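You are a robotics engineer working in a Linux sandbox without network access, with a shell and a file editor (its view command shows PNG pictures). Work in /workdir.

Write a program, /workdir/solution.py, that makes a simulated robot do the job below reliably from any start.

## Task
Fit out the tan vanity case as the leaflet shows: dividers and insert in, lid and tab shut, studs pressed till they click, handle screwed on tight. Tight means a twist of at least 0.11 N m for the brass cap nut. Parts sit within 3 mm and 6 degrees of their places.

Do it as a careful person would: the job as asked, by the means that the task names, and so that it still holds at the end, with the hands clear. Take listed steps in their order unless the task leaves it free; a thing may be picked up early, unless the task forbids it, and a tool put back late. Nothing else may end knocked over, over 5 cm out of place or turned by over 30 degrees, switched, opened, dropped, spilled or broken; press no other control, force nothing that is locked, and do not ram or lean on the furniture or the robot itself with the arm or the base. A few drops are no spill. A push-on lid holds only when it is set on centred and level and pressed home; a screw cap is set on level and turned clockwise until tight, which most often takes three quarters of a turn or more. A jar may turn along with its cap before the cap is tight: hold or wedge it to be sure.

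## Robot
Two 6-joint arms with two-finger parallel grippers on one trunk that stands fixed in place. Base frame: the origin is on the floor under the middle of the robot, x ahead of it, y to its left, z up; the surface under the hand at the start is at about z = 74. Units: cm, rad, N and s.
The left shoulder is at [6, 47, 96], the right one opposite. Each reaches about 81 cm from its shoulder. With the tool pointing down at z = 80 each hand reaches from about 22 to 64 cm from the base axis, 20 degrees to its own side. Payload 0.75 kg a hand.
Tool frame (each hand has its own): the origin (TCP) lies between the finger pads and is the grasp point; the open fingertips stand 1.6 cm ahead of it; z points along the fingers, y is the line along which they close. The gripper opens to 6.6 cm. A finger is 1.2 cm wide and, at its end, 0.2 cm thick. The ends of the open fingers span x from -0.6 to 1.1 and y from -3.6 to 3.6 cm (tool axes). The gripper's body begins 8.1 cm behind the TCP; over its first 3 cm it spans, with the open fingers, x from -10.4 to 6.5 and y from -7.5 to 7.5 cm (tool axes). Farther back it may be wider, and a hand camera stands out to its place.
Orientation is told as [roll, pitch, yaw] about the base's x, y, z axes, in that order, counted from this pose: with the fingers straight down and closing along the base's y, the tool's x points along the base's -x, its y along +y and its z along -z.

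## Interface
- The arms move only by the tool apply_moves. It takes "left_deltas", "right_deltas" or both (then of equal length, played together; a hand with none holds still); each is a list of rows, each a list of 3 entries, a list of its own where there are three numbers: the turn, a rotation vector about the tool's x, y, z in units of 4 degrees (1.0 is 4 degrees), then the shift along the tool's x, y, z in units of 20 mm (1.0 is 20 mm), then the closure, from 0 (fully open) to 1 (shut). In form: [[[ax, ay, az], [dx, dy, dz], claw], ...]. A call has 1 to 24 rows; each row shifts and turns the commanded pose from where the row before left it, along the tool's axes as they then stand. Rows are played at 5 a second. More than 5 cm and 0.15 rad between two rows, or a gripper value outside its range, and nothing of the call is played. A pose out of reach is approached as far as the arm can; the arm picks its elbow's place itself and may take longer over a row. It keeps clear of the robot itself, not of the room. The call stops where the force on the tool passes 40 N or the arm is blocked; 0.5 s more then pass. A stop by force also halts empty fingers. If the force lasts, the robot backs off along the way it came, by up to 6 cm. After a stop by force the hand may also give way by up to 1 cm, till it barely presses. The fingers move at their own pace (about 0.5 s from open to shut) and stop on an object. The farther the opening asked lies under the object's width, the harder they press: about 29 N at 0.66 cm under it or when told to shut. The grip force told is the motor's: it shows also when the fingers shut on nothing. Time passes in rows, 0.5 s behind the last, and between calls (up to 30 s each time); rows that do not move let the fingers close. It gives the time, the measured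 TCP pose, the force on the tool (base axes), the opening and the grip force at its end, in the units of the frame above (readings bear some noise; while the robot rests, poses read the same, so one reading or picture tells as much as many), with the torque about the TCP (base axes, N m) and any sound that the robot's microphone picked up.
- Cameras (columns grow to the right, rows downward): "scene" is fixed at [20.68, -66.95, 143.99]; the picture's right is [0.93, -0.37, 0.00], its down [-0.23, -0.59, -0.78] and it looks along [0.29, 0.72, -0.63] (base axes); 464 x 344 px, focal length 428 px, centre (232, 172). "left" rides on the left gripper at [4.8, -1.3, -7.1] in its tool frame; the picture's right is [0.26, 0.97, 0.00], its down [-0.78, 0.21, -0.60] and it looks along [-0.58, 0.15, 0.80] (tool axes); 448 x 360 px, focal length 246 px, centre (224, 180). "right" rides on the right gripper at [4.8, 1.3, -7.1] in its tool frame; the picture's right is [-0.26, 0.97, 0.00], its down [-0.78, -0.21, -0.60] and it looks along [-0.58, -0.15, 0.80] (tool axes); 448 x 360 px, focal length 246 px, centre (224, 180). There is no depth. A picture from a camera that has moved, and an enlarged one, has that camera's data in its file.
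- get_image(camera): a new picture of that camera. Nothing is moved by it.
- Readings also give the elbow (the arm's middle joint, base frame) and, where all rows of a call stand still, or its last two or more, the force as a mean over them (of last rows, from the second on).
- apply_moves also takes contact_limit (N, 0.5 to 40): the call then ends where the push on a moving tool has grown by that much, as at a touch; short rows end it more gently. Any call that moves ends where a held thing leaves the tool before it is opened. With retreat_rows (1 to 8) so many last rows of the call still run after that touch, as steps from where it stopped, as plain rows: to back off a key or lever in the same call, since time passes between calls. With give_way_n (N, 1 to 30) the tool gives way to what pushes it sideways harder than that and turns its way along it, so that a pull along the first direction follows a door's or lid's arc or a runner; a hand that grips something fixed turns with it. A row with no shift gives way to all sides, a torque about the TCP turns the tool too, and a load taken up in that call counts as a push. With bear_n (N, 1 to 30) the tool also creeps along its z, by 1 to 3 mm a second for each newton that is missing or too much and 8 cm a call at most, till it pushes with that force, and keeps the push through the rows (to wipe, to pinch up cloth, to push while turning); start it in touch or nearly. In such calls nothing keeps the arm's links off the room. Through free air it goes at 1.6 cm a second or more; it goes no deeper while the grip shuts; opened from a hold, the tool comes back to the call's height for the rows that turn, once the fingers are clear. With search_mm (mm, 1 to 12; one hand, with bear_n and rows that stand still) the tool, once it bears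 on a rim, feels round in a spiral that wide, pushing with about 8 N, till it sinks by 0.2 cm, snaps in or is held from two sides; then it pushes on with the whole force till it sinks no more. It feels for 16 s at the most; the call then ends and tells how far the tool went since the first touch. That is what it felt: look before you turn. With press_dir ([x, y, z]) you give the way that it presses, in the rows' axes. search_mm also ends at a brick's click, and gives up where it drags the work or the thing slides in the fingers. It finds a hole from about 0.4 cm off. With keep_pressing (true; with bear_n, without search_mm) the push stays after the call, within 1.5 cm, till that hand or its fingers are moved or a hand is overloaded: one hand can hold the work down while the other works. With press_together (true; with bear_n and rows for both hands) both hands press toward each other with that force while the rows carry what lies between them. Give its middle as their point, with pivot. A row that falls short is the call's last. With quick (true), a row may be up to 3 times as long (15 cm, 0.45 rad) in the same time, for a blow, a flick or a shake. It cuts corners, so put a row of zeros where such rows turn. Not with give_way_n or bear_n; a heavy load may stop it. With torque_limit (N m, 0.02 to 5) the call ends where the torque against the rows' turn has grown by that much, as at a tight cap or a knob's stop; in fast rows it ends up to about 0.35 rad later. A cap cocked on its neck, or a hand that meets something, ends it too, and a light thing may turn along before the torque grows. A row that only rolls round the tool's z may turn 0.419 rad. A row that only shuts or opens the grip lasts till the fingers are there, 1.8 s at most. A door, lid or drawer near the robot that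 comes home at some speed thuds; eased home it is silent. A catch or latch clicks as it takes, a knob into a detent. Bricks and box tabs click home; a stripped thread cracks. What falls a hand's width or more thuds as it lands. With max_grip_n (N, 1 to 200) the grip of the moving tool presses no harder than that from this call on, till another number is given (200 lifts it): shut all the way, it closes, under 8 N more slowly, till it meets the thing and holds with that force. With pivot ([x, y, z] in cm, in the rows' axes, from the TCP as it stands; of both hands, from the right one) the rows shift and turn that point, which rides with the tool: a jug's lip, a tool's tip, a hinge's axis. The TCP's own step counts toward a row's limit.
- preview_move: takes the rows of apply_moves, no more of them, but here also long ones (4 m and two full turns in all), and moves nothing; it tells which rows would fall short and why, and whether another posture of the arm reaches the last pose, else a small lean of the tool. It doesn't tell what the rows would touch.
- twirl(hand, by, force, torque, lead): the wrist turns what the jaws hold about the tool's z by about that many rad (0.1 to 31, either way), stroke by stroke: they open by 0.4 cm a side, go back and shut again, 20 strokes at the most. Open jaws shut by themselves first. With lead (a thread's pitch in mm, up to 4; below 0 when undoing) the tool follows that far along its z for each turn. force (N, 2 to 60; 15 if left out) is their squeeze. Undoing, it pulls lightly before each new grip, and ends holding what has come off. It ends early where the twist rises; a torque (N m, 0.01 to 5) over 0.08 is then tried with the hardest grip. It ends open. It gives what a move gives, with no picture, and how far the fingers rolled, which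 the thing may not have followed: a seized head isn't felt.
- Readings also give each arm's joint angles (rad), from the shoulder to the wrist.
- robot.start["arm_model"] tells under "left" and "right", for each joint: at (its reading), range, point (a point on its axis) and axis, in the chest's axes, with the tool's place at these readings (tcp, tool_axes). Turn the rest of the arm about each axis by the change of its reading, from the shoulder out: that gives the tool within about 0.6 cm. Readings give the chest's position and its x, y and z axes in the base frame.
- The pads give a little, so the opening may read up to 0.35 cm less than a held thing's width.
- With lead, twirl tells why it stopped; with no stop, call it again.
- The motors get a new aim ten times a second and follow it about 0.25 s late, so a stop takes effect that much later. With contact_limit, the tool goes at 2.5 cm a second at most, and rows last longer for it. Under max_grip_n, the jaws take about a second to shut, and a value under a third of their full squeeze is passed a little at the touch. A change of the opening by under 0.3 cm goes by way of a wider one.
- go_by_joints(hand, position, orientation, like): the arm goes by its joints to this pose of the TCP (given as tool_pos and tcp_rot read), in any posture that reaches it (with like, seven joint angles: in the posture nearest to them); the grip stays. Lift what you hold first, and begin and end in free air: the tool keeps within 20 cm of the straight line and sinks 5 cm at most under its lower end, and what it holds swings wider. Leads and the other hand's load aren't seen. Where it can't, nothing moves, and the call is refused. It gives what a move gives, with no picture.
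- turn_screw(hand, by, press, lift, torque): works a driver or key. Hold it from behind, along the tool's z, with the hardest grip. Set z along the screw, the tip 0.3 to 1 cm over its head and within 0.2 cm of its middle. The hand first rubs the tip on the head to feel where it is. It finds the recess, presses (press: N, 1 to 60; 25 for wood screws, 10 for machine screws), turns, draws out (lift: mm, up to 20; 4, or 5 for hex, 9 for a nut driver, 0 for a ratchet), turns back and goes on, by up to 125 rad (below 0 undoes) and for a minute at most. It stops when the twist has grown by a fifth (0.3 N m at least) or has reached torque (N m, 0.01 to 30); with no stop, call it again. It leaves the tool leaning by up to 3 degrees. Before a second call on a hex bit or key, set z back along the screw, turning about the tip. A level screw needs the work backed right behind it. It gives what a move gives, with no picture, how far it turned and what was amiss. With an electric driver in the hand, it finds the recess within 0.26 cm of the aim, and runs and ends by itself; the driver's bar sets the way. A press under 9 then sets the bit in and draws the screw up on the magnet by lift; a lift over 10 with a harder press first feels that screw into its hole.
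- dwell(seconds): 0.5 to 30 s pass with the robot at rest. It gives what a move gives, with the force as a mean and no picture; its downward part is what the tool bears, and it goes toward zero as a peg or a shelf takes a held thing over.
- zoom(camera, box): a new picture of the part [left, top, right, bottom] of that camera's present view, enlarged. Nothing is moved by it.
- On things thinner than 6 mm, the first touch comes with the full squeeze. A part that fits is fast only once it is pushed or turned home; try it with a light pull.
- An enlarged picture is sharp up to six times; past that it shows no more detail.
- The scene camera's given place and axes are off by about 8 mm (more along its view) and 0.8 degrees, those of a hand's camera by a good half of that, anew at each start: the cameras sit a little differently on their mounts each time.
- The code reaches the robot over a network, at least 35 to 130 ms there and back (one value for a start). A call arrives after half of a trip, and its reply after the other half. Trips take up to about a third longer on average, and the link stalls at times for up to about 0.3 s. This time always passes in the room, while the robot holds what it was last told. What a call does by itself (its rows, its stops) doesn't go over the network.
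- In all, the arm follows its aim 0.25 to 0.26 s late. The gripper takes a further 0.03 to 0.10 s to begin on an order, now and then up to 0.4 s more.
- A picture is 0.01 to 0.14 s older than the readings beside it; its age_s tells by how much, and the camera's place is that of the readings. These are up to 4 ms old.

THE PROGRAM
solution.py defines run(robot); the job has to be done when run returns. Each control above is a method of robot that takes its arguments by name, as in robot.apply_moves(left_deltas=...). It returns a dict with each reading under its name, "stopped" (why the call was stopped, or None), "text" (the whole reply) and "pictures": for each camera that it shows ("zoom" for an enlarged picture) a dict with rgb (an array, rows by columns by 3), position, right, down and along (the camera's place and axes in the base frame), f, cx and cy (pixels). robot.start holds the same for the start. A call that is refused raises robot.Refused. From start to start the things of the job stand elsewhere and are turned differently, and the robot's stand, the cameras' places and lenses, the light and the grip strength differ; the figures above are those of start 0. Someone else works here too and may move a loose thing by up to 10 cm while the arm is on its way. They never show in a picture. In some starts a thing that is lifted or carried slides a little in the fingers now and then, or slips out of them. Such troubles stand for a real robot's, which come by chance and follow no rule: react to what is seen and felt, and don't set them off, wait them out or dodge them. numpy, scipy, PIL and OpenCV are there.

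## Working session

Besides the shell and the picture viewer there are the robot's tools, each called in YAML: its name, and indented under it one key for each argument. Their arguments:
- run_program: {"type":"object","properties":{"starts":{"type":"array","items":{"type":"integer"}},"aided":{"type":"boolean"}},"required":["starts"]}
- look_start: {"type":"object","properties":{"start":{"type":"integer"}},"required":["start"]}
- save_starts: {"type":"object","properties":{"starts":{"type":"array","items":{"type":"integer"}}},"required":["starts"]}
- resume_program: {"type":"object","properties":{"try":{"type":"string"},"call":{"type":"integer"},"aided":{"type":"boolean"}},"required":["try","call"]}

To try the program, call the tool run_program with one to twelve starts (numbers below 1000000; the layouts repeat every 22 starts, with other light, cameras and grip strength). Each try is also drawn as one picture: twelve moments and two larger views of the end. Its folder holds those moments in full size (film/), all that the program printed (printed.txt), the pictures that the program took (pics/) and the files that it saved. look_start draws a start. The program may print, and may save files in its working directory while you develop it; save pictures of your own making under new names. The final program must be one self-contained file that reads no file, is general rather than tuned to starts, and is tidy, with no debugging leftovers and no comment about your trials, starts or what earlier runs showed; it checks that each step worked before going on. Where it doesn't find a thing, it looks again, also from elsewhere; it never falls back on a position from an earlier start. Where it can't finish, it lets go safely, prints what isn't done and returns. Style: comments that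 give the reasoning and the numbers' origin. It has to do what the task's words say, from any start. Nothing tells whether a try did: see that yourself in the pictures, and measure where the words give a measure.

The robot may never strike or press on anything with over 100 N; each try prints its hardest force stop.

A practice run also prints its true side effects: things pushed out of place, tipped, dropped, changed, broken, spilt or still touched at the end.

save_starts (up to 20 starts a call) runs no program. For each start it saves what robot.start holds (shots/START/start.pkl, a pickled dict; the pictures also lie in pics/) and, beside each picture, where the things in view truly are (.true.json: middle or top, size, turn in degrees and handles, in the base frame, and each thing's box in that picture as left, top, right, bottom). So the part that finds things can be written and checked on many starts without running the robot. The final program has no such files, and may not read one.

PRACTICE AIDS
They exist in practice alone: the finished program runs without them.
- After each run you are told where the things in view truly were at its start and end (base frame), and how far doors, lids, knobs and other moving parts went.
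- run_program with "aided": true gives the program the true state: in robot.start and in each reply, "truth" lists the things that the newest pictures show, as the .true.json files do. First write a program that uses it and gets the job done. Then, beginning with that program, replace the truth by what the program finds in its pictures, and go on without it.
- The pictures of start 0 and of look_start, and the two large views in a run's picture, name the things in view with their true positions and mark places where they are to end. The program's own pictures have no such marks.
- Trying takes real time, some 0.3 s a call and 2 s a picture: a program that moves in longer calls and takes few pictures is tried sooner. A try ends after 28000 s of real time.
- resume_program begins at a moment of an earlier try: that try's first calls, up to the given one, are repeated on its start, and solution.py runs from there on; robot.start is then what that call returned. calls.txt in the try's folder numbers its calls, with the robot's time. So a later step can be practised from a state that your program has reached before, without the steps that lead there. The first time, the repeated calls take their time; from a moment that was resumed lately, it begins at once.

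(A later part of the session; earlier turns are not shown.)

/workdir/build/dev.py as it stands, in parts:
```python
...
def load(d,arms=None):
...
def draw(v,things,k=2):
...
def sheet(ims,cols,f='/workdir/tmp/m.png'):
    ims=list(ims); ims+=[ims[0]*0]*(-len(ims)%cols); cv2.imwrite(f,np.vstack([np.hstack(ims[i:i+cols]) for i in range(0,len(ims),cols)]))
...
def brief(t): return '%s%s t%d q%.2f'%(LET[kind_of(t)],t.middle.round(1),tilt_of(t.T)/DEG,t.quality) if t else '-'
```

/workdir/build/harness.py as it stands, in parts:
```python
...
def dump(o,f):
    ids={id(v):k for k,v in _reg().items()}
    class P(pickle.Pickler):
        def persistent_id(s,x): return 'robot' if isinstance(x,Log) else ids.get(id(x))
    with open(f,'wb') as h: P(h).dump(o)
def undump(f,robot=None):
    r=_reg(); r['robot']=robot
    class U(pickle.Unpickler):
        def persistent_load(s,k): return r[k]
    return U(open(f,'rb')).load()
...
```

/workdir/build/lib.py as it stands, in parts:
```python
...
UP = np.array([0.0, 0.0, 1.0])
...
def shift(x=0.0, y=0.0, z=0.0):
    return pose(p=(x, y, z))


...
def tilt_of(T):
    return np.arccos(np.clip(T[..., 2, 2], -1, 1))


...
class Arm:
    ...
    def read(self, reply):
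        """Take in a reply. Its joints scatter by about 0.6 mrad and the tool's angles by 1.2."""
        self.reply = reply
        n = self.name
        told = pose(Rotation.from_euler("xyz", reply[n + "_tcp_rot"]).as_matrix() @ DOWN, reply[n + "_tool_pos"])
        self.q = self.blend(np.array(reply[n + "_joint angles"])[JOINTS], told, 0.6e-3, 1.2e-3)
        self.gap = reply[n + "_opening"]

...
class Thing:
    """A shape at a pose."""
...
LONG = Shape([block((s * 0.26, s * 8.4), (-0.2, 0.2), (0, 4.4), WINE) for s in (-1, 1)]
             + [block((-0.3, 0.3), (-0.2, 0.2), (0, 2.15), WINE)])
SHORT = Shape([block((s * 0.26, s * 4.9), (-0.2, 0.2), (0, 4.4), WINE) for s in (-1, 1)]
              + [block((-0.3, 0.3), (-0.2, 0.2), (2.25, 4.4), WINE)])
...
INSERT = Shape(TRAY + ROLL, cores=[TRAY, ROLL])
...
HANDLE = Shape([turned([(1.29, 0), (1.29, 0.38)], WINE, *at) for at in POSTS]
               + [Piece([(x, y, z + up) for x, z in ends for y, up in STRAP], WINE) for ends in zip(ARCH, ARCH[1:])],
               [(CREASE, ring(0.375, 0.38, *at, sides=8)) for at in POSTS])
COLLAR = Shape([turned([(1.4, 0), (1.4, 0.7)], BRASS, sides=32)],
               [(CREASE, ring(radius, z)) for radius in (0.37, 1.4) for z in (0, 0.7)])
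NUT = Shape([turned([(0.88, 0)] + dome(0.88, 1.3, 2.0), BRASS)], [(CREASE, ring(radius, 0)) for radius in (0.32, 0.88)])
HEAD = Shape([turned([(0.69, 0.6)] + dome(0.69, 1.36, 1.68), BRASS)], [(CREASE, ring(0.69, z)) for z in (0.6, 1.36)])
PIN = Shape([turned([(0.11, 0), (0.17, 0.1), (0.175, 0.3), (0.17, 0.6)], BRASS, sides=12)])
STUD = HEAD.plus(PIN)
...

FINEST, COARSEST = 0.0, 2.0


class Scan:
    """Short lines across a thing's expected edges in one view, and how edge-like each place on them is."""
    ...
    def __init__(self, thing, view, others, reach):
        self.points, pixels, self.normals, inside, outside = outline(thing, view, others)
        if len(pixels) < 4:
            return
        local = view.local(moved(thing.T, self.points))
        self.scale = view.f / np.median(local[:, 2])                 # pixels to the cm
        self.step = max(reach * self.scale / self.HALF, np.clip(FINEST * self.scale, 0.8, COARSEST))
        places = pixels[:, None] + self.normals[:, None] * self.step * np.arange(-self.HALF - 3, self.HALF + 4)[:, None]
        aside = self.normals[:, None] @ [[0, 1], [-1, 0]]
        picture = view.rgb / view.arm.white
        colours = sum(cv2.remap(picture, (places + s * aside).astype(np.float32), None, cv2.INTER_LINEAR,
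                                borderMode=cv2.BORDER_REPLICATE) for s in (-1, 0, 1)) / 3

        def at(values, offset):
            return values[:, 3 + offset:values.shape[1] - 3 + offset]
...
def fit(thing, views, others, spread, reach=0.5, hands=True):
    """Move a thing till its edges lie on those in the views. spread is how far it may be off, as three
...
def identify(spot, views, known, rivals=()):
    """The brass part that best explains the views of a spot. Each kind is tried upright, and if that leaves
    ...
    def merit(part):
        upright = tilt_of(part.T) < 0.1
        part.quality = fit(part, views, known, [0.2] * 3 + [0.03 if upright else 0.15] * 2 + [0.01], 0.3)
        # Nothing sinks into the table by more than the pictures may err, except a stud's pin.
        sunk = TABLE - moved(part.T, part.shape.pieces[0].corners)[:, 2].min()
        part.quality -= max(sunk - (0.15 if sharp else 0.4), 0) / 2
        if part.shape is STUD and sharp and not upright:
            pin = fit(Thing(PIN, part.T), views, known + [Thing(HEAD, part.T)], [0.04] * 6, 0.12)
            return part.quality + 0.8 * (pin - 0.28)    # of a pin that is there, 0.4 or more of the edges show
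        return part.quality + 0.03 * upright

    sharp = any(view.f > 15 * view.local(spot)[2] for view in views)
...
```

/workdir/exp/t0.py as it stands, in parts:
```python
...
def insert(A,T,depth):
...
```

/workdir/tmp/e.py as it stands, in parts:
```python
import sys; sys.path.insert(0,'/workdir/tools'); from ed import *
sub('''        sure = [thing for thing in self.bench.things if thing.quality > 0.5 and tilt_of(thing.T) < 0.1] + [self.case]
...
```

```bash
cd /workdir; cat > tools/qs.py <<'E'
from dev import *
import collections
INV={'S':STUD,'N':NUT,'C':COLLAR,'Lo':LONG,'Sh':SHORT,'In':INSERT,'Ha':HANDLE}
H={'S':.85,'N':1,'C':.35,'Lo':2.2,'Sh':2.2,'In':1.3,'Ha':1.5,'Ca':3.9}
K=int(os.environ['K']); R=[]
SET=[(0,2),(0.04,2),(0.05,2.5),(0.06,3)]
for f in sorted(glob.glob('/workdir/tmp/set/*.pkl'))[K::2]:
    for e in undump(f):
        k,p,y,t=e['est']
        if k not in 'SNC' or t>5 or not e['views']: continue
        if e['what']=='confirm' and float(e['line'].split()[3])<0.25: continue
        O=[o for o in e['things'] if o is e['case'] or o in e['fitted']]
        row=[]
        for lib.FINEST,lib.COARSEST in SET:
            for sh,d in ((INV[k],0),({'S':NUT,'N':STUD,'C':NUT}[k],0),(INV[k],1.5)):
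                th=Thing(sh,shift(*p-H[k]*UP)@shift(d*.7,d*.7))
                sp,re={'hover':([.15,.15,.05,.01,.01,.01],.4),'confirm':([.2]*3+[.03,.03,.01],.3),'sits':([.15,.15,.4,.04,.04,.02],.5)}[e['what']]
                row.append(fit(th,e['views'],O,sp,re))
        R.append((e['what'],k,e['run'],e['n'],row))
pickle.dump(R,open('/workdir/tmp/qs%d.pkl'%K,'wb'))
E
time tools/two qs; cat > tools/qs2.py <<'E'
import pickle,numpy as np
np.set_printoptions(precision=2,suppress=True,linewidth=200)
R=sum([pickle.load(open('/workdir/tmp/qs%d.pkl'%k,'rb')) for k in (0,1)],[])
for w in ('confirm','hover','sits'):
  for k in 'NSC':
    A=np.array([r[4] for r in R if r[0]==w and r[1]==k]); A=A.reshape(len(A),-1,3)
    print(w,k,len(A))
    for j in range(A.shape[1]): print('   true',np.percentile(A[:,j,0],[2,10,50,90]),'other',np.percentile(A[:,j,1],[50,90,98]),'aside',np.percentile(A[:,j,2],[50,90,98]))
E
python tools/qs2.py
```

```text
confirm N 96
   true [0.34 0.4  0.53 0.59] other [0.21 0.24 0.26] aside [0.01 0.04 0.05]
   true [0.57 0.62 0.75 0.81] other [0.3  0.33 0.35] aside [0.03 0.07 0.08]
   true [0.62 0.68 0.8  0.84] other [0.32 0.35 0.37] aside [0.04 0.09 0.14]
   true [0.67 0.71 0.82 0.86] other [0.33 0.37 0.39] aside [0.05 0.11 0.15]
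confirm S 143
   true [0.35 0.6  0.66 0.69] other [0.22 0.24 0.26] aside [0.04 0.06 0.08]
   true [0.45 0.73 0.77 0.8 ] other [0.27 0.28 0.29] aside [0.06 0.1  0.11]
   true [0.46 0.74 0.78 0.8 ] other [0.28 0.29 0.3 ] aside [0.06 0.11 0.16]
   true [0.47 0.74 0.78 0.81] other [0.29 0.3  0.32] aside [0.07 0.11 0.18]
confirm C 86
   true [0.49 0.56 0.65 0.69] other [0.17 0.25 0.27] aside [0.07 0.09 0.11]
   true [0.59 0.63 0.72 0.74] other [0.29 0.33 0.36] aside [0.09 0.11 0.14]
   true [0.61 0.64 0.73 0.74] other [0.32 0.35 0.38] aside [0.1  0.13 0.16]
   true [0.61 0.64 0.73 0.75] other [0.33 0.37 0.4 ] aside [0.11 0.14 0.2 ]
hover N 90
   true [0.21 0.31 0.38 0.48] other [0.21 0.26 0.27] aside [0.01 0.01 0.03]
   true [0.48 0.54 0.63 0.79] other [0.31 0.34 0.35] aside [0.01 0.03 0.06]
   true [0.56 0.59 0.66 0.81] other [0.32 0.36 0.37] aside [0.01 0.04 0.07]
   true [0.6  0.63 0.69 0.82] other [0.34 0.38 0.4 ] aside [0.01 0.04 0.08]
hover S 140
   true [0.45 0.5  0.57 0.62] other [0.19 0.21 0.22] aside [0.04 0.06 0.07]
   true [0.58 0.64 0.69 0.76] other [0.22 0.25 0.28] aside [0.05 0.08 0.1 ]
   true [0.6  0.65 0.71 0.77] other [0.23 0.26 0.29] aside [0.05 0.09 0.11]
   true [0.61 0.67 0.71 0.76] other [0.24 0.27 0.3 ] aside [0.05 0.1  0.12]
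hover C 85
   true [0.51 0.53 0.61 0.68] other [0.12 0.14 0.17] aside [0.06 0.08 0.1 ]
   true [0.57 0.65 0.67 0.73] other [0.15 0.2  0.29] aside [0.08 0.11 0.13]
   true [0.58 0.65 0.68 0.73] other [0.22 0.34 0.35] aside [0.08 0.11 0.13]
   true [0.57 0.65 0.69 0.73] other [0.34 0.36 0.37] aside [0.09 0.13 0.15]
sits N 54
   true [0.19 0.24 0.3  0.39] other [0.22 0.26 0.28] aside [0.04 0.07 0.08]
   true [0.32 0.35 0.42 0.47] other [0.3  0.34 0.35] aside [0.05 0.08 0.1 ]
   true [0.38 0.4  0.47 0.53] other [0.34 0.37 0.38] aside [0.05 0.1  0.11]
   true [0.42 0.44 0.51 0.55] other [0.36 0.4  0.42] aside [0.06 0.1  0.11]
sits S 145
   true [0.38 0.45 0.54 0.61] other [0.26 0.35 0.38] aside [0.09 0.12 0.14]
   true [0.52 0.56 0.63 0.68] other [0.36 0.42 0.45] aside [0.1  0.13 0.16]
   true [0.54 0.59 0.65 0.68] other [0.4  0.45 0.48] aside [0.1  0.14 0.17]
   true [0.53 0.57 0.64 0.69] other [0.41 0.46 0.5 ] aside [0.11 0.15 0.17]
sits C 56
   true [0.57 0.6  0.67 0.71] other [0.22 0.35 0.4 ] aside [0.09 0.12 0.14]
   true [0.61 0.63 0.7  0.72] other [0.27 0.41 0.46] aside [0.11 0.14 0.16]
   true [0.62 0.64 0.7  0.72] other [0.29 0.42 0.47] aside [0.12 0.15 0.17]
   true [0.6  0.63 0.7  0.71] other [0.37 0.45 0.48] aside [0.13 0.15 0.18]
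real	2m42.383s
user	4m22.041s
sys	0m0.683s
```

```bash
cd /workdir; cat > tools/qi.py <<'E'
from dev import *
INV={'S':STUD,'N':NUT,'C':COLLAR}
K=int(os.environ['K']); rng=np.random.default_rng(K); plain=[]
lib.FINEST,lib.COARSEST=0.05,2.5
for f in sorted(glob.glob('/workdir/tmp/set/*.pkl'))[K::2]:
    for e in undump(f):
        if 'there' not in e or not e['views']: continue
        th=e['there']; k,p,y,t=th[0] if th else e['est']
        import re
        q0=float(re.findall(r'0\.\d+',e['line2'].split('there')[1])[0]) if th else 0
        usual=th and t<5 and q0>0.42
        if usual and rng.random()>0.15: continue
        O=[o for o in e['things'] if o is e['case'] or o in e['fitted']]
        b=identify(p,e['views'],O)
        pin=fit(Thing(PIN,b.T),e['views'],O+[Thing(HEAD,b.T)],[.04]*6,.12) if b.shape is STUD else 0
        if usual and b.shape is INV[k] and tilt_of(b.T)<.1: plain.append(b.quality); continue
        print(e['run'][-2:],e['n'],'was',k,p.round(1),'t%d q%.2f'%(t,q0),'now',brief(b),'pin %.2f'%pin)
print(np.sort(plain))
E
time tools/two qi
```

```text
12 367 was S [ 37.8 -12.   74.8] t163 q0.62 now S[ 37.7 -12.   74.8] t164 q0.71 pin 0.53
12 440 was S [34.6  6.2 74.8] t90 q0.64 now S[34.6  6.2 74.8] t90 q0.76 pin 0.56
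12 469 was S [33.9  5.8 74.9] t179 q0.57 now S[33.9  5.8 74.9] t178 q0.71 pin 0.51
12 497 was S [32.4  6.5 74.8] t90 q0.57 now S[32.4  6.5 74.8] t89 q0.66 pin 0.58
14 339 was S [38.5 -5.  74.9] t130 q0.54 now S[38.5 -5.  74.9] t129 q0.71 pin 0.52
14 453 was S [26.1 -3.4 74.7] t90 q0.54 now S[26.1 -3.4 74.7] t89 q0.75 pin 0.67
16 321 was S [35.9 -0.1 74.9] t0 q0.32 now S[35.9 -0.1 74.8] t0 q0.39 pin 0.00
16 458 was S [29.9  2.6 74.8] t91 q0.62 now S[29.9  2.6 74.8] t91 q0.71 pin 0.74
16 482 was S [26.5 -5.4 74.7] t90 q0.53 now S[26.5 -5.4 74.7] t65 q0.62 pin 0.62
16 816 was N [ 48.1 -20.9  76. ] t1 q0.42 now N[ 48.1 -20.9  76. ] t1 q0.73 pin 0.00
18 594 was N [47.3 -5.  74.9] t86 q0.49 now N[47.3 -5.  74.9] t85 q0.71 pin 0.00
20 363 was S [47.2 -9.9 74.6] t99 q0.31 now S[47.3 -9.8 74.4] t94 q0.26 pin 0.40
20 376 was S [46.7 -3.2 74.8] t179 q0.61 now S[46.7 -3.2 74.8] t178 q0.72 pin 0.48
20 451 was S [33.4 -1.6 74.7] t90 q0.63 now S[33.4 -1.6 74.7] t90 q0.71 pin 0.81
44 717 was N [ 57.8 -33.4  74.8] t3 q0.00 now N[ 57.9 -33.5  74.9] t86 q0.42 pin 0.00
44 729 was N [ 53.6 -23.4  74.9] t87 q0.62 now N[ 53.6 -23.4  74.8] t87 q0.73 pin 0.00
46 366 was S [54.7  7.3 74.7] t90 q0.54 now S[54.7  7.3 74.7] t89 q0.70 pin 0.55
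46 393 was S [41.5 13.4 74.7] t91 q0.60 now S[41.5 13.5 74.7] t90 q0.72 pin 0.76
50 467 was N [31.4  7.7 74.9] t1 q0.42 now N[31.4  7.7 74.9] t0 q0.76 pin 0.00
50 559 was N [39.1 -1.7 75.9] t1 q0.42 now N[39.1 -1.7 75.9] t1 q0.68 pin 0.00
52 268 was S [50.9 17.6 74.9] t0 q0.63 now S[50.9 17.6 75.2] t178 q0.67 pin 0.46
52 464 was S [51.  17.6 74.8] t0 q0.00 now C[50.4 17.8 75.4] t0 q0.03 pin 0.00
52 478 was S [58.  20.5 74.8] t91 q0.59 now S[58.  20.5 74.8] t90 q0.64 pin 0.61
52 503 was S [32.9  0.4 74.6] t91 q0.65 now S[32.9  0.4 74.6] t90 q0.72 pin 0.67
56 267 was S [ 37.8 -12.1  74.8] t164 q0.57 now S[ 37.8 -12.1  74.8] t163 q0.72 pin 0.53
56 403 was S [34.6 10.2 74.8] t90 q0.54 now S[34.6 10.2 74.8] t90 q0.66 pin 0.61
56 889 was N [ 58.3 -30.   74.6] t111 q0.00 now N[ 58.5 -30.2  74.8] t86 q0.36 pin 0.00
56 969 was N [ 58.3 -30.   74.6] t110 q0.00 now N[ 58.4 -30.2  74.9] t90 q0.34 pin 0.00
56 973 was N [ 58.2 -23.3  74.4] t96 q0.00 now S[ 58.8 -23.6  74.2] t0 q0.25 pin 0.00
58 321 was S [38.5 -5.  74.8] t113 q0.38 now S[38.5 -5.  74.8] t112 q0.57 pin 0.46
58 440 was S [29.6  0.8 74.9] t179 q0.61 now S[29.6  0.8 74.9] t179 q0.72 pin 0.50
58 469 was S [30.5  0.2 74.8] t88 q0.59 now S[30.4  0.2 74.8] t87 q0.73 pin 0.65
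58 583 was S [50.1 15.9 84.1] t165 q0.57 now S[50.1 15.9 84.1] t164 q0.72 pin 0.67
58 612 was S [35.5  3.8 74.8] t90 q0.59 now S[35.5  3.9 74.8] t91 q0.69 pin 0.68
60 787 was N [ 48.  -20.9  76. ] t1 q0.35 now N[ 47.9 -20.9  76. ] t2 q0.72 pin 0.00
60 801 was N [ 52.7 -38.5  74. ] t82 q0.00 now S[ 52.6 -38.4  74. ] t0 q0.18 pin 0.00
60 815 was N [ 52.1 -39.4  75.2] t73 q0.00 now N[ 52.1 -39.3  75. ] t77 q0.32 pin 0.00
60 893 was N [ 52.4 -38.6  74.3] t109 q0.00 now N[ 52.3 -38.6  75. ] t0 q0.30 pin 0.00
60 897 was N [ 48. -21.  76.] t1 q0.38 now N[ 48. -21.  76.] t1 q0.67 pin 0.00
60 913 was N [ 47.9 -20.9  76. ] t1 q0.38 now N[ 47.9 -20.9  76. ] t1 q0.67 pin 0.00
60 930 was N [ 52.4 -38.3  74.8] t80 q0.00 now C[ 52.2 -38.4  74.3] t2 q0.30 pin 0.00
60 943 was N [ 52.2 -39.2  75. ] t1 q0.00 now N[ 52.5 -39.4  75.2] t68 q0.37 pin 0.00
60 947 was N [ 48.  -21.   76.1] t0 q0.34 now N[ 48.  -21.   76.1] t0 q0.67 pin 0.00
60 959 was N [ 51.5 -42.8  76.4] t84 q0.00 now C[ 50.4 -42.6  76.7] t1 q0.10 pin 0.00
60 972 was N [ 52.2 -38.5  75. ] t102 q0.00 now S[ 52.3 -38.7  74.8] t104 q0.35 pin 0.40
60 1050 was N [ 52.3 -38.6  74.9] t2 q0.00 now N[ 52.3 -38.6  75.1] t90 q0.33 pin 0.00
60 1054 was N [ 48. -21.  76.] t1 q0.40 now N[ 48. -21.  76.] t1 q0.67 pin 0.00
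62 569 was N [47.6 -4.7 74.9] t88 q0.58 now N[47.6 -4.7 74.9] t87 q0.67 pin 0.00
64 811 was N [ 31.7 -29.   74.8] t1 q0.33 now N[ 31.7 -29.   74.8] t1 q0.65 pin 0.00
64 824 was N [ 52.8 -46.   75. ] t1 q0.00 now N[ 53.  -46.   74.8] t86 q0.36 pin 0.00
64 829 was N [ 52.9 -39.   74.9] t4 q0.00 now N[ 53.1 -39.   74.8] t85 q0.32 pin 0.00
64 909 was N [ 52.9 -45.8  74.9] t109 q0.31 now N[ 52.3 -45.7  75.4] t91 q0.41 pin 0.00
64 922 was N [ 53.1 -39.4  74.8] t87 q0.34 now N[ 53.1 -39.4  74.7] t86 q0.40 pin 0.00
64 926 was N [ 31.7 -29.1  74.8] t2 q0.33 now N[ 31.7 -29.1  74.8] t0 q0.60 pin 0.00
64 931 was N [ 53.1 -39.3  74.7] t87 q0.00 now N[ 52.8 -39.1  74.7] t107 q0.31 pin 0.00
64 936 was N [ 52.8 -45.6  74.9] t109 q0.00 now N[ 53.  -46.   74.8] t85 q0.35 pin 0.00
64 1015 was N [ 53.  -45.9  74.9] t84 q0.30 now S[ 53.3 -46.4  74.7] t156 q0.32 pin 0.34
64 1020 was N [ 53.4 -38.8  74.3] t80 q0.00 now S[ 53.4 -39.6  74.7] t80 q0.29 pin 0.33
64 1035 was N [ 52.8 -38.8  74.7] t108 q0.00 now N[ 52.9 -39.   75. ] t0 q0.25 pin 0.00
64 1039 was N [ 31.8 -29.1  74.8] t2 q0.38 now N[ 31.8 -29.1  74.8] t1 q0.65 pin 0.00
[0.71 0.72 0.74 0.76 0.77 0.78 0.78 0.78 0.78 0.78 0.79 0.79 0.8  0.81 0.82 0.82 0.83 0.84 0.87]
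19 318 was S [38.9 18.  84. ] t90 q0.50 now S[38.9 18.  84. ] t90 q0.65 pin 0.66
19 706 was C [42.6 13.6 82.6] t23 q0.00 now C[42.  12.8 82.9] t2 q0.13 pin 0.00
21 596 was N [27.  -0.2 74.9] t86 q0.68 now N[27.  -0.1 74.9] t86 q0.78 pin 0.00
45 751 was N [36.8  2.4 74.9] t86 q0.53 now N[36.8  2.4 74.9] t84 q0.63 pin 0.00
47 507 was C [30.  -4.1 74.3] t0 q0.34 now C[30.  -4.1 74.3] t0 q0.37 pin 0.00
49 520 was N [ 46.  -12.4  76. ] t1 q0.42 now N[ 46.  -12.4  76. ] t0 q0.67 pin 0.00
51 459 was C [ 49.  -12.   75.1] t38 q0.66 now C[ 48.9 -12.   75.1] t38 q0.74 pin 0.00
51 637 was N [ 50.5 -18.2  75. ] t1 q0.00 now C[ 50.6 -18.8  75.7] t0 q0.03 pin 0.00
55 285 was S [43.2 -7.  74.7] t163 q0.55 now S[43.2 -7.  74.7] t163 q0.59 pin 0.34
55 313 was S [25.8 -4.3 74.7] t163 q0.62 now S[25.8 -4.3 74.7] t162 q0.71 pin 0.42
55 378 was S [32.  -5.5 74.6] t90 q0.59 now S[32.  -5.5 74.6] t89 q0.72 pin 0.77
55 401 was S [26.2 -1.4 74.5] t90 q0.64 now S[26.2 -1.4 74.5] t89 q0.75 pin 0.83
55 648 was N [54.4 23.2 75.5] t0 q0.00 now C[54.7 23.4 75.8] t0 q0.01 pin 0.00
63 564 was N [26.4  2.3 75. ] t1 q0.39 now N[26.4  2.3 75. ] t0 q0.75 pin 0.00
65 405 was C [ 39.1 -12.3  74.3] t2 q0.00 now C[ 38.8 -11.9  74.2] t0 q0.02 pin 0.00
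[0.76 0.77 0.77 0.78 0.79 0.79 0.79 0.79 0.8  0.8  0.81 0.85]
real	1m22.561s
user	1m39.927s
sys	0m0.622s
```

```bash
cd /workdir/build; python - <<'E'
from dev import *
lib.FINEST,lib.COARSEST=0.05,2.5
ims=[]
for run,n in (('037_start52',268),('033_start16',321),('033_start16',482),('033_start20',363),('037_start47',507),('037_start55',285)):
    e=[e for e in undump('/workdir/tmp/set/%s.pkl'%run) if e['n']==n and e['what']=='confirm'][0]
    k,p,y,t=e['there'][0]; O=[o for o in e['things'] if o is e['case'] or o in e['fitted']]
    b=identify(p+0.3*UP*(t<5)*(k=='S'),e['views'],O); print(brief(b))
    ims+=[draw(v,[b],1) for v in e['views']]
sheet(ims,4)
E
```

```text
S[50.9 17.6 75.2] t178 q0.67
S[35.9 -0.1 74.9] t0 q0.39
S[26.5 -5.4 74.7] t65 q0.62
S[47.3 -9.8 74.4] t94 q0.26
C[30.  -4.1 74.3] t0 q0.37
S[43.2 -7.  74.7] t163 q0.59
```

View /workdir/tmp/m.png

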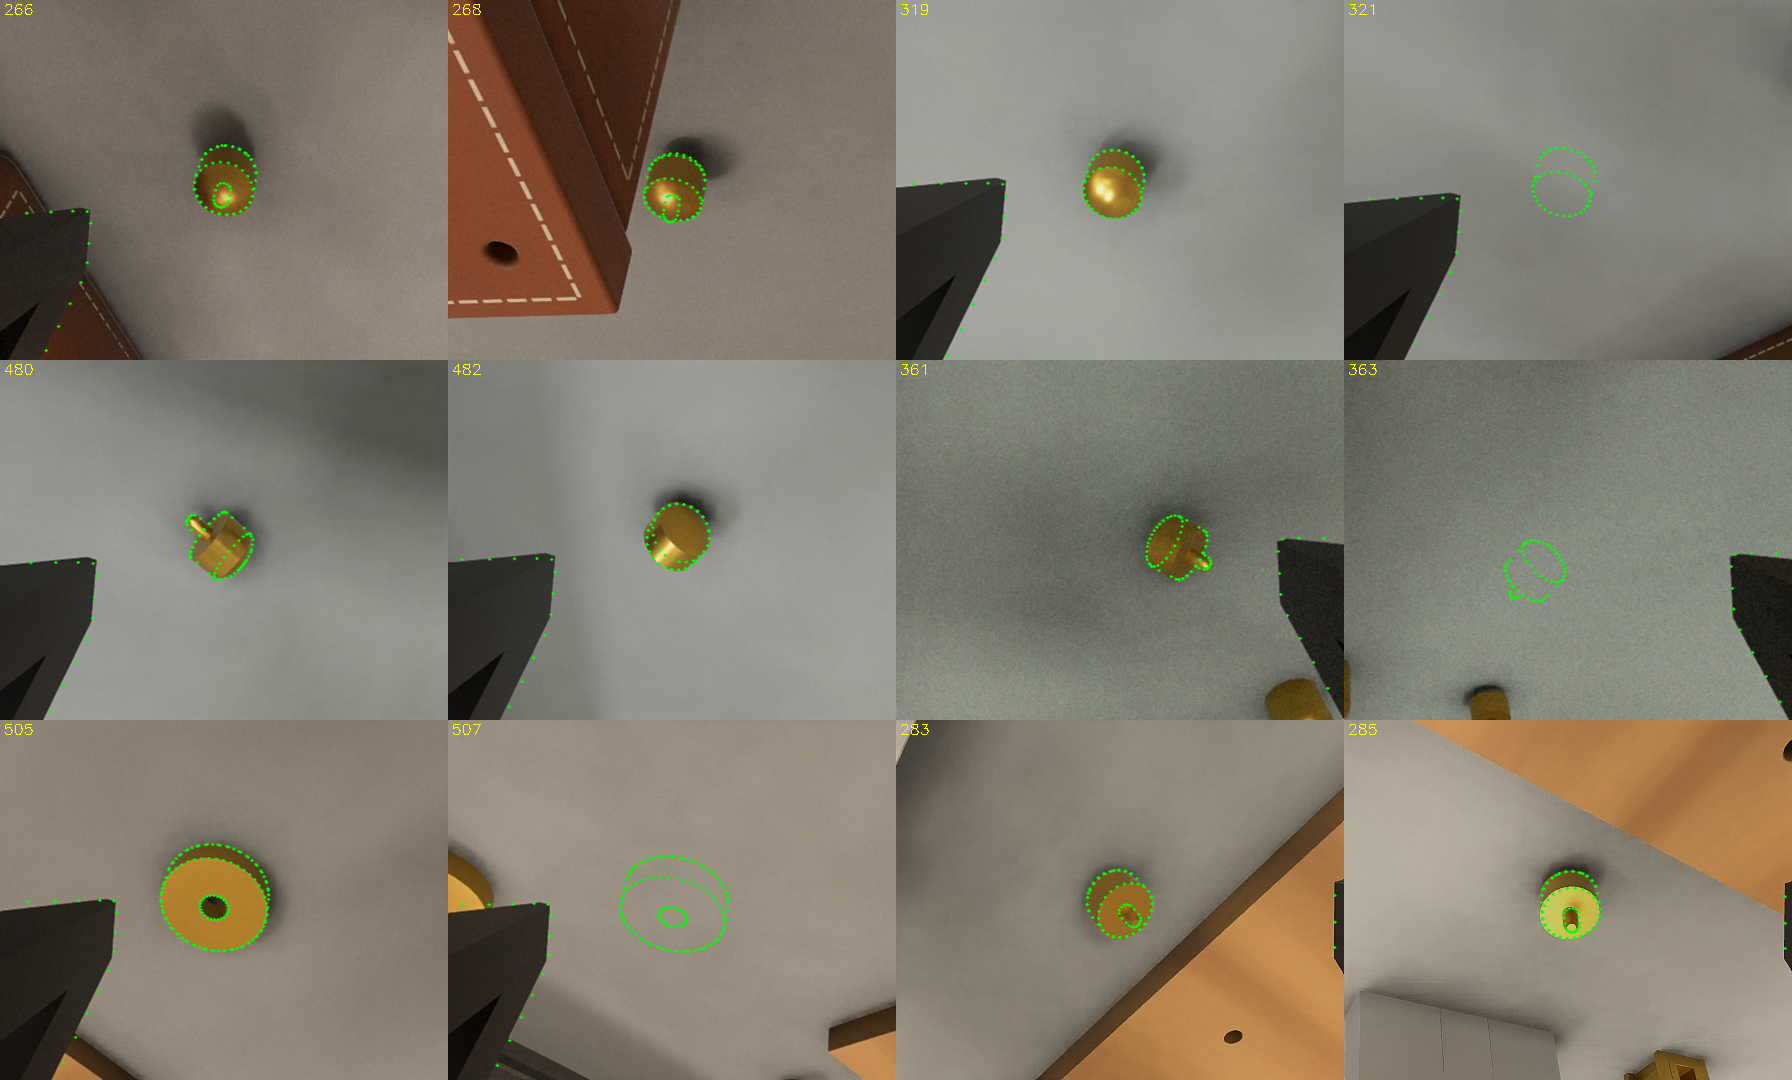

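```bash
cd /workdir; python - <<'E'
import sys; sys.path.insert(0,'/workdir/tools'); from ed import *
sub("        self.step = max(reach * self.scale / self.HALF, np.clip(FINEST * self.scale, 0.8, COARSEST))",
"""        # In an enlarged picture, blur and grain spread an edge over some pixels. So the steps there span half a mm,
        # unless the thing is too small for that.
        finest = np.clip(0.05 * min(thing.shape.radius, 1) * self.scale, 0.8, 2.5)
        self.step = max(reach * self.scale / self.HALF, finest)""")
sub("FINEST, COARSEST = 0.0, 2.0\n\n\n","")
sub("""        if part.shape is STUD and sharp and not upright:
            pin = fit(Thing(PIN, part.T), views, known + [Thing(HEAD, part.T)], [0.04] * 6, 0.12)
            return part.quality + 0.8 * (pin - 0.28)    # of a pin that is there, 0.4 or more of the edges show
        return part.quality + 0.03 * upright
""","""        # In doubt it stands upright, or else lies as it can without a prop, and on the table or the board.
        likely = 0.03 * upright + 0.03 * (abs(tilt_of(part.T) / DEG - np.array([0, 88, 164, 180])).min() < 6)
        likely -= 0.05 * (sharp and not upright and 0.25 < -sunk < 0.75)
        if part.shape is STUD and sharp and not upright:
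            pin = fit(Thing(PIN, part.T), views, known + [Thing(HEAD, part.T)], [0.04] * 6, 0.12)
            likely += 0.8 * (pin - 0.28)                # of a pin that is there, 0.4 or more of the edges show
        return part.quality + likely
""")
E
sed -i 's/if usual and rng.random()>0.15: continue/if not th: continue/; s/print(np.sort(plain))/print(len(plain),np.sort(plain)[:12])/; s/^        print(e\[.run.\]/        if b.shape is not INV[k] or abs(tilt_of(b.T)\/DEG-t)>4 or b.quality<0.6: print(e["run"]/' tools/qi.py; time tools/two qi; ls tools
```

```text
16 321 was S [35.9 -0.1 74.9] t0 q0.32 now S[35.9 -0.1 74.9] t0 q0.39 pin 0.00
20 363 was S [47.2 -9.9 74.6] t99 q0.31 now S[47.3 -9.8 74.4] t94 q0.28 pin 0.37
58 321 was S [38.5 -5.  74.8] t113 q0.38 now S[38.5 -5.  74.8] t112 q0.57 pin 0.37
64 909 was N [ 52.9 -45.8  74.9] t109 q0.31 now N[ 52.3 -45.7  75.4] t91 q0.41 pin 0.00
64 922 was N [ 53.1 -39.4  74.8] t87 q0.34 now N[ 53.1 -39.4  74.7] t86 q0.40 pin 0.00
64 1015 was N [ 53.  -45.9  74.9] t84 q0.30 now N[ 53.  -46.   74.9] t87 q0.37 pin 0.00
120 [0.   0.46 0.62 0.69 0.69 0.71 0.72 0.72 0.72 0.72 0.72 0.73]
47 507 was C [30.  -4.1 74.3] t0 q0.34 now C[30.  -4.1 74.3] t0 q0.37 pin 0.00
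95 [0.7  0.73 0.73 0.73 0.74 0.74 0.74 0.74 0.74 0.75 0.75 0.75]
br.py
cm.py
dev
ed.py
fake.py
final
fk
h1.py
hd.py
lay.py
lg.py
mk
mont.py
n1.py
o
out
pk.py
plan.py
pn.py
qi.py
qs.py
qs2.py
rel.py
ser.py
stock.py
sum
top.py
tr.py
tw.py
two
real	1m50.847s
user	3m2.596s
sys	0m0.487s
```

```bash
cd /workdir; cat tools/hd.py; ls runs/*/hold_* | cut -d/ -f2 | cut -c1-3 | uniq -c; tools/o 044_start58 385 432
```

```text
# hold checks replayed: error before/after (mm, tool axes) against the truth, frames matched by the case
from dev import *
import harness
out={}
for f in sorted(glob.glob('/workdir/runs/03[1-9]_*/hold_*.pkl')):
    view,things,truth,case=undump(f); A=view.arm; p=A.load; k=LET[p.shape]
    if k not in os.environ['KINDS'].split(): continue
    n,h=harness.TRUE[k]; c=[t for t in truth or [] if t['name']=='tan vanity case']; l=[t for t in truth or [] if t['name'].endswith(n)]
    if not c or not l: continue
    tip=view.camera@inv(A.mount)@A.fingers; off=moved(case.T,[[0,0,3.9]])[0]-c[0]['centre']
    def err():
        m=moved(tip@A.hold,[[0,0,h]])[0]-off; t=min(l,key=lambda t:norm(m-t['centre'])); return ((m-t['centre'])@tip[:3,:3]*10)[[0,2]].round(1)
    N=[]; lib.note=lambda *a:N.append(a[1:3]); J=Job.__new__(Job); J.bench=Bench(); J.bench.things=things
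    e0=err(); J.check_hold(A,view); e1=err(); out.setdefault(k,[]).append((norm(e0),norm(e1)))
    if norm(N[0][1])>float(os.environ.get('TH',1.2)) or norm(e1)>2.2: print(f[14:-4].replace('start','').replace('hold_',''),k,N[0][0],N[0][1].round(1),e0,e1)
for k,v in out.items(): print(k,len(v),np.sqrt(np.mean(np.minimum(v,5)**2,0)))
    196 031
    253 032
    265 033
      9 034
      4 035
      2 036
    240 037
      1 038
      3 039
    239 044
      1 045
#387 696s confirm 0.64 S[53.3 -7.85 74.86] y-0.0 t1
#387 696s there [np.float64(0.63)] S[53.3 -7.85 74.86] y-0.0 t1
#387 696s fetch inf False
#387 696s relay right 1.26 [38 2 74] 0.00 10.00
#389 700s hover 0.53 [0.11 0.04 0.04 -0.01 0.01 -0] S[53.31 -7.85 74.87] y-0.0 t1
#392 704s settle 1 [0.53 0.23 0.3 0.29 -0.03 -0.12]
#393 705s grip 1.27
#396 709s hold [0.53 0.51 0.47 0.47 0.15 0.26] [-0.51 0.03 0.19] S[38.38 2.03 77.32] y30.1 t0
#402 716s dip 5 0.29 [0.22 0.48 0 0.24 -0.2 -0.17]
#411 734s confirm 0.60 S[38.1 2.04 74.82] y30.0 t0
#411 734s there [np.float64(0.6)] S[38.1 2.04 74.82] y30.0 t0
#411 734s fetch 0.12 0.00
#414 742s hover 0.52 [-0.48 0.39 0.12 -0.04 0 0] S[38.05 2.08 74.83] y30.0 t0
#418 747s settle 2 [-0.18 0.48 -0.74 -0.19 0.38 0.11]
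#419 748s grip 1.24
#423 753s hold [0.43 0.4 0.35 0.34 0.1 0.13] [0.54 0.5 -0.2] S[50.53 13.37 85.41] y-151.1 t0
#423 753s case 0.64 [-0.18 0.45 -0.25 0.04 0.04 -0.27] Ca[44.13 18.2 77.93] y178.3 t0
#428 759s dip 4 0.55 [0.29 -0.16 0 -0.25 -0.53 0.11]
#429 760s !! snap
#429 760s peck -0.69 [0.11 0.73 -6.9 0.3 0.38 0.22] [-6.2, 3.8, 2.7]
```

```bash
cd /workdir/build; export OMP_NUM_THREADS=1 OPENBLAS_NUM_THREADS=1; (KINDS="S N C" python -c "
import sys; sys.path.insert(0,'/workdir/frozen/112305'); import lib
exec(open('../tools/hd.py').read())" > ../tmp/b0 2>&1 &) ; KINDS="S N C" python - <../tools/hd.py; sleep 3; echo OLD; cat ../tmp/b0; cd ..; tools/o 044_start58 505 580 | grep -v "settle\|fetch\|there"
```

```text
031_1/0354 S [0.63 0.6  0.56 0.56 0.31 0.38] [ 0.2 -0.2  0. ] [-2.7  0.2] [-2.6  0. ]
031_1/0681 C [0.55 0.52 0.48 0.48 0.31 0.13] [-0.6 -0.4 -0.2] [-1.3  1.6] [-1.9  1.2]
031_1/0716 C [0.62 0.58 0.53 0.55 0.43 0.4 ] [-0.8 -0.7  0.1] [-0.8 -1. ] [-1.7 -1.7]
031_1/0938 N [0.44 0.48 0.42 0.39 0.32 0.29] [ 0.8 -2.3 -0.5] [0.8 1.7] [ 1.6 -0.5]
031_1/0962 N [0.4  0.41 0.33 0.32 0.17 0.25] [ 0.7 -1.6  0.3] [-0.6  0.7] [ 0.  -0.9]
031_2/0288 S [0.58 0.54 0.3  0.49 0.3  0.32] [-1.3 -0.6  0.1] [1.7 1.1] [0.3 0.5]
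031_2/0383 S [0.59 0.59 0.49 0.52 0.45 0.2 ] [ 0.8 -1.7  0.1] [-0.7  1.2] [ 0.1 -0.5]
031_2/0455 S [0.55 0.49 0.44 0.46 0.31 0.31] [-1.  -0.1 -0. ] [3.4 1. ] [2.4 0.9]
031_2/0652 S [0.63 0.61 0.57 0.58 0.18 0.11] [-1.2 -0.4  0.1] [0.6 0.2] [-0.5 -0.3]
031_2/0838 N [0.67 0.62 0.59 0.58 0.25 0.46] [ 0.3 -0.5  0.4] [2.  0.2] [ 2.2 -0.3]
031_3/0331 S [0.57 0.55 0.46 0.5  0.2  0.28] [ 0.7  0.2 -0.1] [-2.1  2.1] [-1.4  2.3]
031_8/0429 S [0.7  0.66 0.6  0.62 0.32 0.38] [ 0.7 -0.  -0.1] [ 0.3 -2.1] [ 1.1 -2.1]
032_23/0719 N [0.48 0.45 0.33 0.4  0.15 0.32] [-0.3 -0.1  0.1] [ 3.5 -1.9] [ 3.2 -2. ]
032_24/0426 C [0.62 0.62 0.58 0.6  0.11 0.54] [0.4 1.9 3.5] [-0.2 -2.9] [ 0. -1.]
032_26/0437 S [0.64 0.6  0.56 0.57 0.29 0.37] [-1.2 -0.2  0.2] [1.8 1. ] [0.6 0.7]
032_27/0249 S [0.6  0.57 0.53 0.53 0.3  0.31] [-1.1 -0.6  0.1] [1.2 1.1] [0.1 0.5]
032_27/0280 S [0.66 0.59 0.55 0.54 0.3  0.34] [-1.1 -0.7 -0.1] [0.9 1.8] [-0.1  1.1]
032_27/0429 C [0.61 0.59 0.54 0.56 0.05 0.04] [-1.6 -0.2  0.2] [ 3.3 -1. ] [ 1.7 -1.2]
032_27/0436 C [0.67 0.64 0.6  0.6  0.06 0.05] [-0.4  0.2  0.2] [ 1.8 -1.9] [ 1.4 -1.7]
032_27/0493 N [0.64 0.62 0.51 0.59 0.22 0.43] [-0.3 -0.3 -0.1] [-2.   0.5] [-2.3  0.2]
032_28/0420 S [0.6  0.6  0.56 0.57 0.24 0.23] [ 1.1 -2.3 -0.4] [-0.3  2.2] [ 0.7 -0.1]
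032_28/0533 C [0.56 0.53 0.49 0.5  0.16 0.46] [ 0.3 -1.  -0.7] [-1.1  1.1] [-0.7  0.1]
032_28/0571 C [0.59 0.55 0.5  0.51 0.22 0.16] [ 0.5  0.1 -1.1] [ 0.  -1.5] [ 0.6 -1.3]
032_29/0313 S [0.59 0.54 0.49 0.5  0.32 0.28] [0.1 0.1 0. ] [-2.3  0.9] [-2.1  1. ]
032_29/0519 N [0.46 0.48 0.4  0.42 0.17 0.34] [ 1.  -2.5  0.2] [-0.6  0.8] [ 0.4 -1.8]
032_29/0637 N [0.67 0.64 0.58 0.57 0.14 0.42] [-1.  -0.9 -0.1] [2.1 2.2] [1.1 1.3]
032_30/0318 S [0.67 0.67 0.64 0.65 0.37 0.58] [-2.1  0.1  0.2] [2.9 0.9] [0.8 1. ]
032_30/0345 S [0.53 0.53 0.49 0.49 0.16 0.28] [ 0.5 -2.7 -0.2] [0.7 3.5] [1.2 0.8]
032_30/0653 N [0.72 0.74 0.7  0.71 0.57 0.42] [ 1.4 -2.9  0.2] [-0.1  1.4] [ 1.2 -1.5]
032_30/0680 N [0.42 0.48 0.39 0.39 0.09 0.27] [ 1.2 -1.4  0. ] [-0.6  0.8] [ 0.6 -0.6]
032_30/0906 N [0.39 0.41 0.35 0.35 0.06 0.29] [ 0.7 -1.6  0.2] [0.4 0.2] [ 1.1 -1.4]
032_30/0913 N [0.41 0.41 0.36 0.35 0.12 0.33] [ 0.5 -1.4  0.1] [ 0.5 -0. ] [ 1.  -1.4]
032_31/0334 S [0.62 0.59 0.54 0.55 0.26 0.34] [ 0.1 -0.3 -0. ] [-2.3  1.9] [-2.3  1.6]
032_31/0671 N [0.49 0.45 0.4  0.4  0.22 0.24] [0.5 0.3 0.1] [-2.8  0.9] [-2.3  1.2]
032_32/0091 S [0.63 0.6  0.53 0.55 0.45 0.28] [ 0.2 -0.  -0.2] [-4.3 -1.1] [-4.  -1.1]
032_32/0362 S [0.65 0.62 0.58 0.58 0.33 0.36] [-0.  -0.5 -0. ] [-4.5  2.4] [-4.5  2. ]
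032_32/0644 N [0.58 0.53 0.49 0.48 0.19 0.38] [0.4 0.1 0.1] [3.  0.4] [3.4 0.5]
032_33/0358 S [0.57 0.54 0.48 0.38 0.14 0.13] [ 0.1 -0.5  0. ] [1.9 1.7] [2.  1.2]
032_33/0409 S [0.56 0.53 0.39 0.4  0.39 0.17] [ 0.2 -0.5  0.1] [1.8 1.7] [2.  1.2]
032_33/0475 S [0.58 0.55 0.47 0.41 0.36 0.11] [ 0.4 -0.3 -0. ] [1.5 1.7] [1.9 1.4]
032_33/0582 S [0.58 0.54 0.49 0.41 0.38 0.13] [ 0.  -0.3 -0. ] [2.2 1.2] [2.2 0.9]
032_33/0608 S [0.57 0.53 0.41 0.44 0.39 0.15] [ 0.3 -0.3  0.1] [1.8 0.9] [2.2 0.5]
032_33/0662 S [0.68 0.64 0.6  0.61 0.24 0.55] [ 0.1 -0.4 -0.4] [-2.6  0.9] [-2.5  0.6]
032_33/0782 S [0.59 0.55 0.5  0.38 0.2  0.15] [ 0.2 -0.4 -0. ] [1.5 1.8] [1.7 1.4]
032_33/0977 S [0.56 0.52 0.46 0.43 0.18 0.16] [-0.  -0.4  0.2] [2.2 0.9] [2.2 0.5]
032_33/1028 S [0.58 0.53 0.5  0.49 0.38 0.14] [ 0.5 -0.2  0.1] [1.7 1.1] [2.2 0.9]
032_33/1115 S [0.57 0.56 0.51 0.4  0.38 0.14] [ 0.4 -0.4 -0. ] [1.4 1.8] [1.9 1.5]
032_33/1147 S [0.57 0.56 0.43 0.42 0.37 0.11] [ 0.6 -0.3 -0. ] [1.1 2. ] [1.7 1.7]
S 148 [1.73 1.55]
C 62 [1.36 1.15]
N 66 [1.48 1.41]
OLD
031_0/0769 N [ 0.18  0.22  0.17  0.16 -0.04  0.1 ] [-2.3  1.6 -0.1] [ 0.9 -0.8] [-1.3  0.8]
031_1/0354 S [0.55 0.51 0.47 0.48 0.2  0.25] [ 0.2 -0.2  0. ] [-2.7  0.2] [-2.5 -0.1]
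031_1/0681 C [0.53 0.49 0.45 0.46 0.26 0.06] [-0.5 -0.5 -0.2] [-1.3  1.6] [-1.9  1.2]
031_1/0716 C [0.57 0.53 0.49 0.5  0.39 0.38] [-0.8 -0.8  0.1] [-0.8 -1. ] [-1.6 -1.8]
031_2/0288 S [0.4  0.35 0.11 0.33 0.09 0.11] [-1.4 -0.5  0.2] [1.7 1.1] [0.3 0.6]
031_2/0455 S [0.28 0.24 0.18 0.19 0.15 0.05] [-0.7 -0.4 -0. ] [3.4 1. ] [2.7 0.7]
031_2/0652 S [ 0.48  0.45  0.39  0.4   0.02 -0.  ] [-1.1 -0.5  0.2] [0.6 0.2] [-0.4 -0.4]
031_2/0838 N [0.41 0.37 0.33 0.3  0.05 0.22] [ 0.2 -0.1  0.1] [2.  0.2] [2.2 0.1]
031_2/1014 N [ 0.22  0.26  0.21  0.16 -0.06 -0.09] [ 0.6 -1.5  0. ] [ 0.3 -0.3] [ 1.  -1.8]
031_3/0331 S [0.53 0.52 0.48 0.47 0.12 0.2 ] [ 0.8  0.1 -0.1] [-2.1  2.1] [-1.2  2.1]
031_8/0429 S [0.63 0.6  0.56 0.56 0.27 0.34] [ 0.7  0.  -0.1] [ 0.3 -2.1] [ 1.1 -2.1]
032_23/0719 N [ 0.31  0.27  0.17  0.23 -0.03  0.11] [-0.3 -0.1  0.1] [ 3.5 -1.9] [ 3.3 -2. ]
032_24/0426 C [0.59 0.58 0.55 0.56 0.08 0.5 ] [0.4 1.9 3.8] [-0.2 -2.9] [-0.  -0.9]
032_26/0437 S [0.54 0.45 0.41 0.45 0.19 0.25] [-1.2 -0.3  0.2] [1.8 1. ] [0.6 0.7]
032_27/0249 S [0.46 0.4  0.36 0.37 0.1  0.09] [-1.1 -0.6  0.1] [1.2 1.1] [0.1 0.4]
032_27/0280 S [0.48 0.44 0.38 0.42 0.12 0.18] [-1.  -0.8 -0.1] [0.9 1.8] [-0.1  1.1]
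032_27/0429 C [ 0.51  0.48  0.43  0.44 -0.04 -0.13] [-1.6 -0.2  0.2] [ 3.3 -1. ] [ 1.8 -1.2]
032_27/0493 N [0.44 0.41 0.35 0.36 0.06 0.26] [-0.3 -0.4  0.1] [-2.   0.5] [-2.3  0.1]
032_28/0262 S [0.43 0.45 0.41 0.4  0.15 0.15] [ 1.3 -1.9 -0.2] [-1.3  1.2] [ 0.1 -0.7]
032_28/0533 C [0.41 0.39 0.34 0.35 0.04 0.31] [ 0.4 -1.1 -0.6] [-1.1  1.1] [-0.7  0. ]
032_28/0571 C [0.52 0.48 0.42 0.43 0.15 0.07] [ 0.4  0.2 -1.2] [ 0.  -1.5] [ 0.5 -1.3]
032_29/0313 S [0.49 0.47 0.43 0.42 0.2  0.19] [ 0.1 -0.  -0.1] [-2.3  0.9] [-2.1  0.9]
032_29/0519 N [ 0.27  0.3   0.23  0.21 -0.02  0.1 ] [ 0.8 -1.9  0.1] [-0.6  0.8] [ 0.2 -1.2]
032_29/0637 N [0.51 0.5  0.45 0.44 0.06 0.25] [-1. -1.  0.] [2.1 2.2] [1.  1.2]
032_30/0318 S [0.59 0.56 0.51 0.53 0.25 0.47] [-1.6 -0.6  0.3] [2.9 0.9] [1.3 0.4]
032_30/0345 S [0.36 0.37 0.33 0.33 0.03 0.09] [ 0.7 -3.  -0.2] [0.7 3.5] [1.4 0.6]
032_30/0653 N [0.63 0.67 0.58 0.6  0.14 0.12] [ 1.3 -2.9  0.2] [-0.1  1.4] [ 1.2 -1.4]
032_31/0334 S [0.47 0.46 0.4  0.4  0.16 0.2 ] [ 0.  -0.3 -0.1] [-2.3  1.9] [-2.3  1.5]
032_31/0422 C [ 0.64  0.62  0.58  0.59  0.06 -0.02] [-1.1  0.1  0.4] [ 0.5 -0.7] [-0.6 -0.6]
032_31/0671 N [ 0.23  0.2   0.18  0.15 -0.08 -0.08] [0.5 0.2 0.1] [-2.8  0.9] [-2.3  1.1]
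032_32/0091 S [0.61 0.57 0.5  0.53 0.4  0.17] [ 0.2 -0.1 -0.3] [-4.3 -1.1] [-4.  -1.1]
032_32/0362 S [0.59 0.57 0.52 0.53 0.23 0.29] [-0.  -0.5 -0.1] [-4.5  2.4] [-4.5  1.9]
032_32/0644 N [0.41 0.38 0.32 0.3  0.07 0.17] [0.4 0.  0.2] [3.  0.4] [3.3 0.5]
032_33/0358 S [0.51 0.48 0.45 0.33 0.13 0.07] [ 0.2 -0.5 -0.1] [1.9 1.7] [2.  1.2]
032_33/0409 S [0.51 0.46 0.37 0.38 0.36 0.08] [ 0.2 -0.5  0. ] [1.8 1.7] [2.  1.2]
032_33/0475 S [0.49 0.49 0.45 0.36 0.33 0.06] [ 0.4 -0.3 -0.1] [1.5 1.7] [1.9 1.4]
032_33/0582 S [0.51 0.48 0.43 0.34 0.34 0.09] [ 0.1 -0.4 -0.1] [2.2 1.2] [2.3 0.9]
032_33/0608 S [0.52 0.47 0.38 0.39 0.38 0.06] [ 0.3 -0.3  0. ] [1.8 0.9] [2.2 0.6]
032_33/0662 S [0.58 0.55 0.5  0.51 0.16 0.46] [ 0.1 -0.4 -0.4] [-2.6  0.9] [-2.5  0.6]
032_33/0782 S [0.52 0.48 0.45 0.35 0.13 0.1 ] [ 0.2 -0.4 -0. ] [1.5 1.8] [1.8 1.4]
032_33/0977 S [0.52 0.47 0.44 0.38 0.14 0.06] [-0.  -0.4  0.1] [2.2 0.9] [2.2 0.5]
032_33/1028 S [0.51 0.48 0.43 0.42 0.34 0.1 ] [ 0.5 -0.3  0.1] [1.7 1.1] [2.2 0.8]
032_33/1115 S [0.49 0.47 0.42 0.33 0.34 0.07] [ 0.4 -0.4 -0. ] [1.4 1.8] [1.9 1.5]
032_33/1147 S [0.48 0.49 0.37 0.35 0.35 0.04] [ 1.5 -2.  -0.1] [1.1 2. ] [ 2.6 -0.1]
S 148 [1.73 1.55]
C 62 [1.36 1.13]
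N 66 [1.48 1.37]
#579 1027s missed 0.72 [-1.33 3.57 11.27 -0.02 4.06 -1.87]
```

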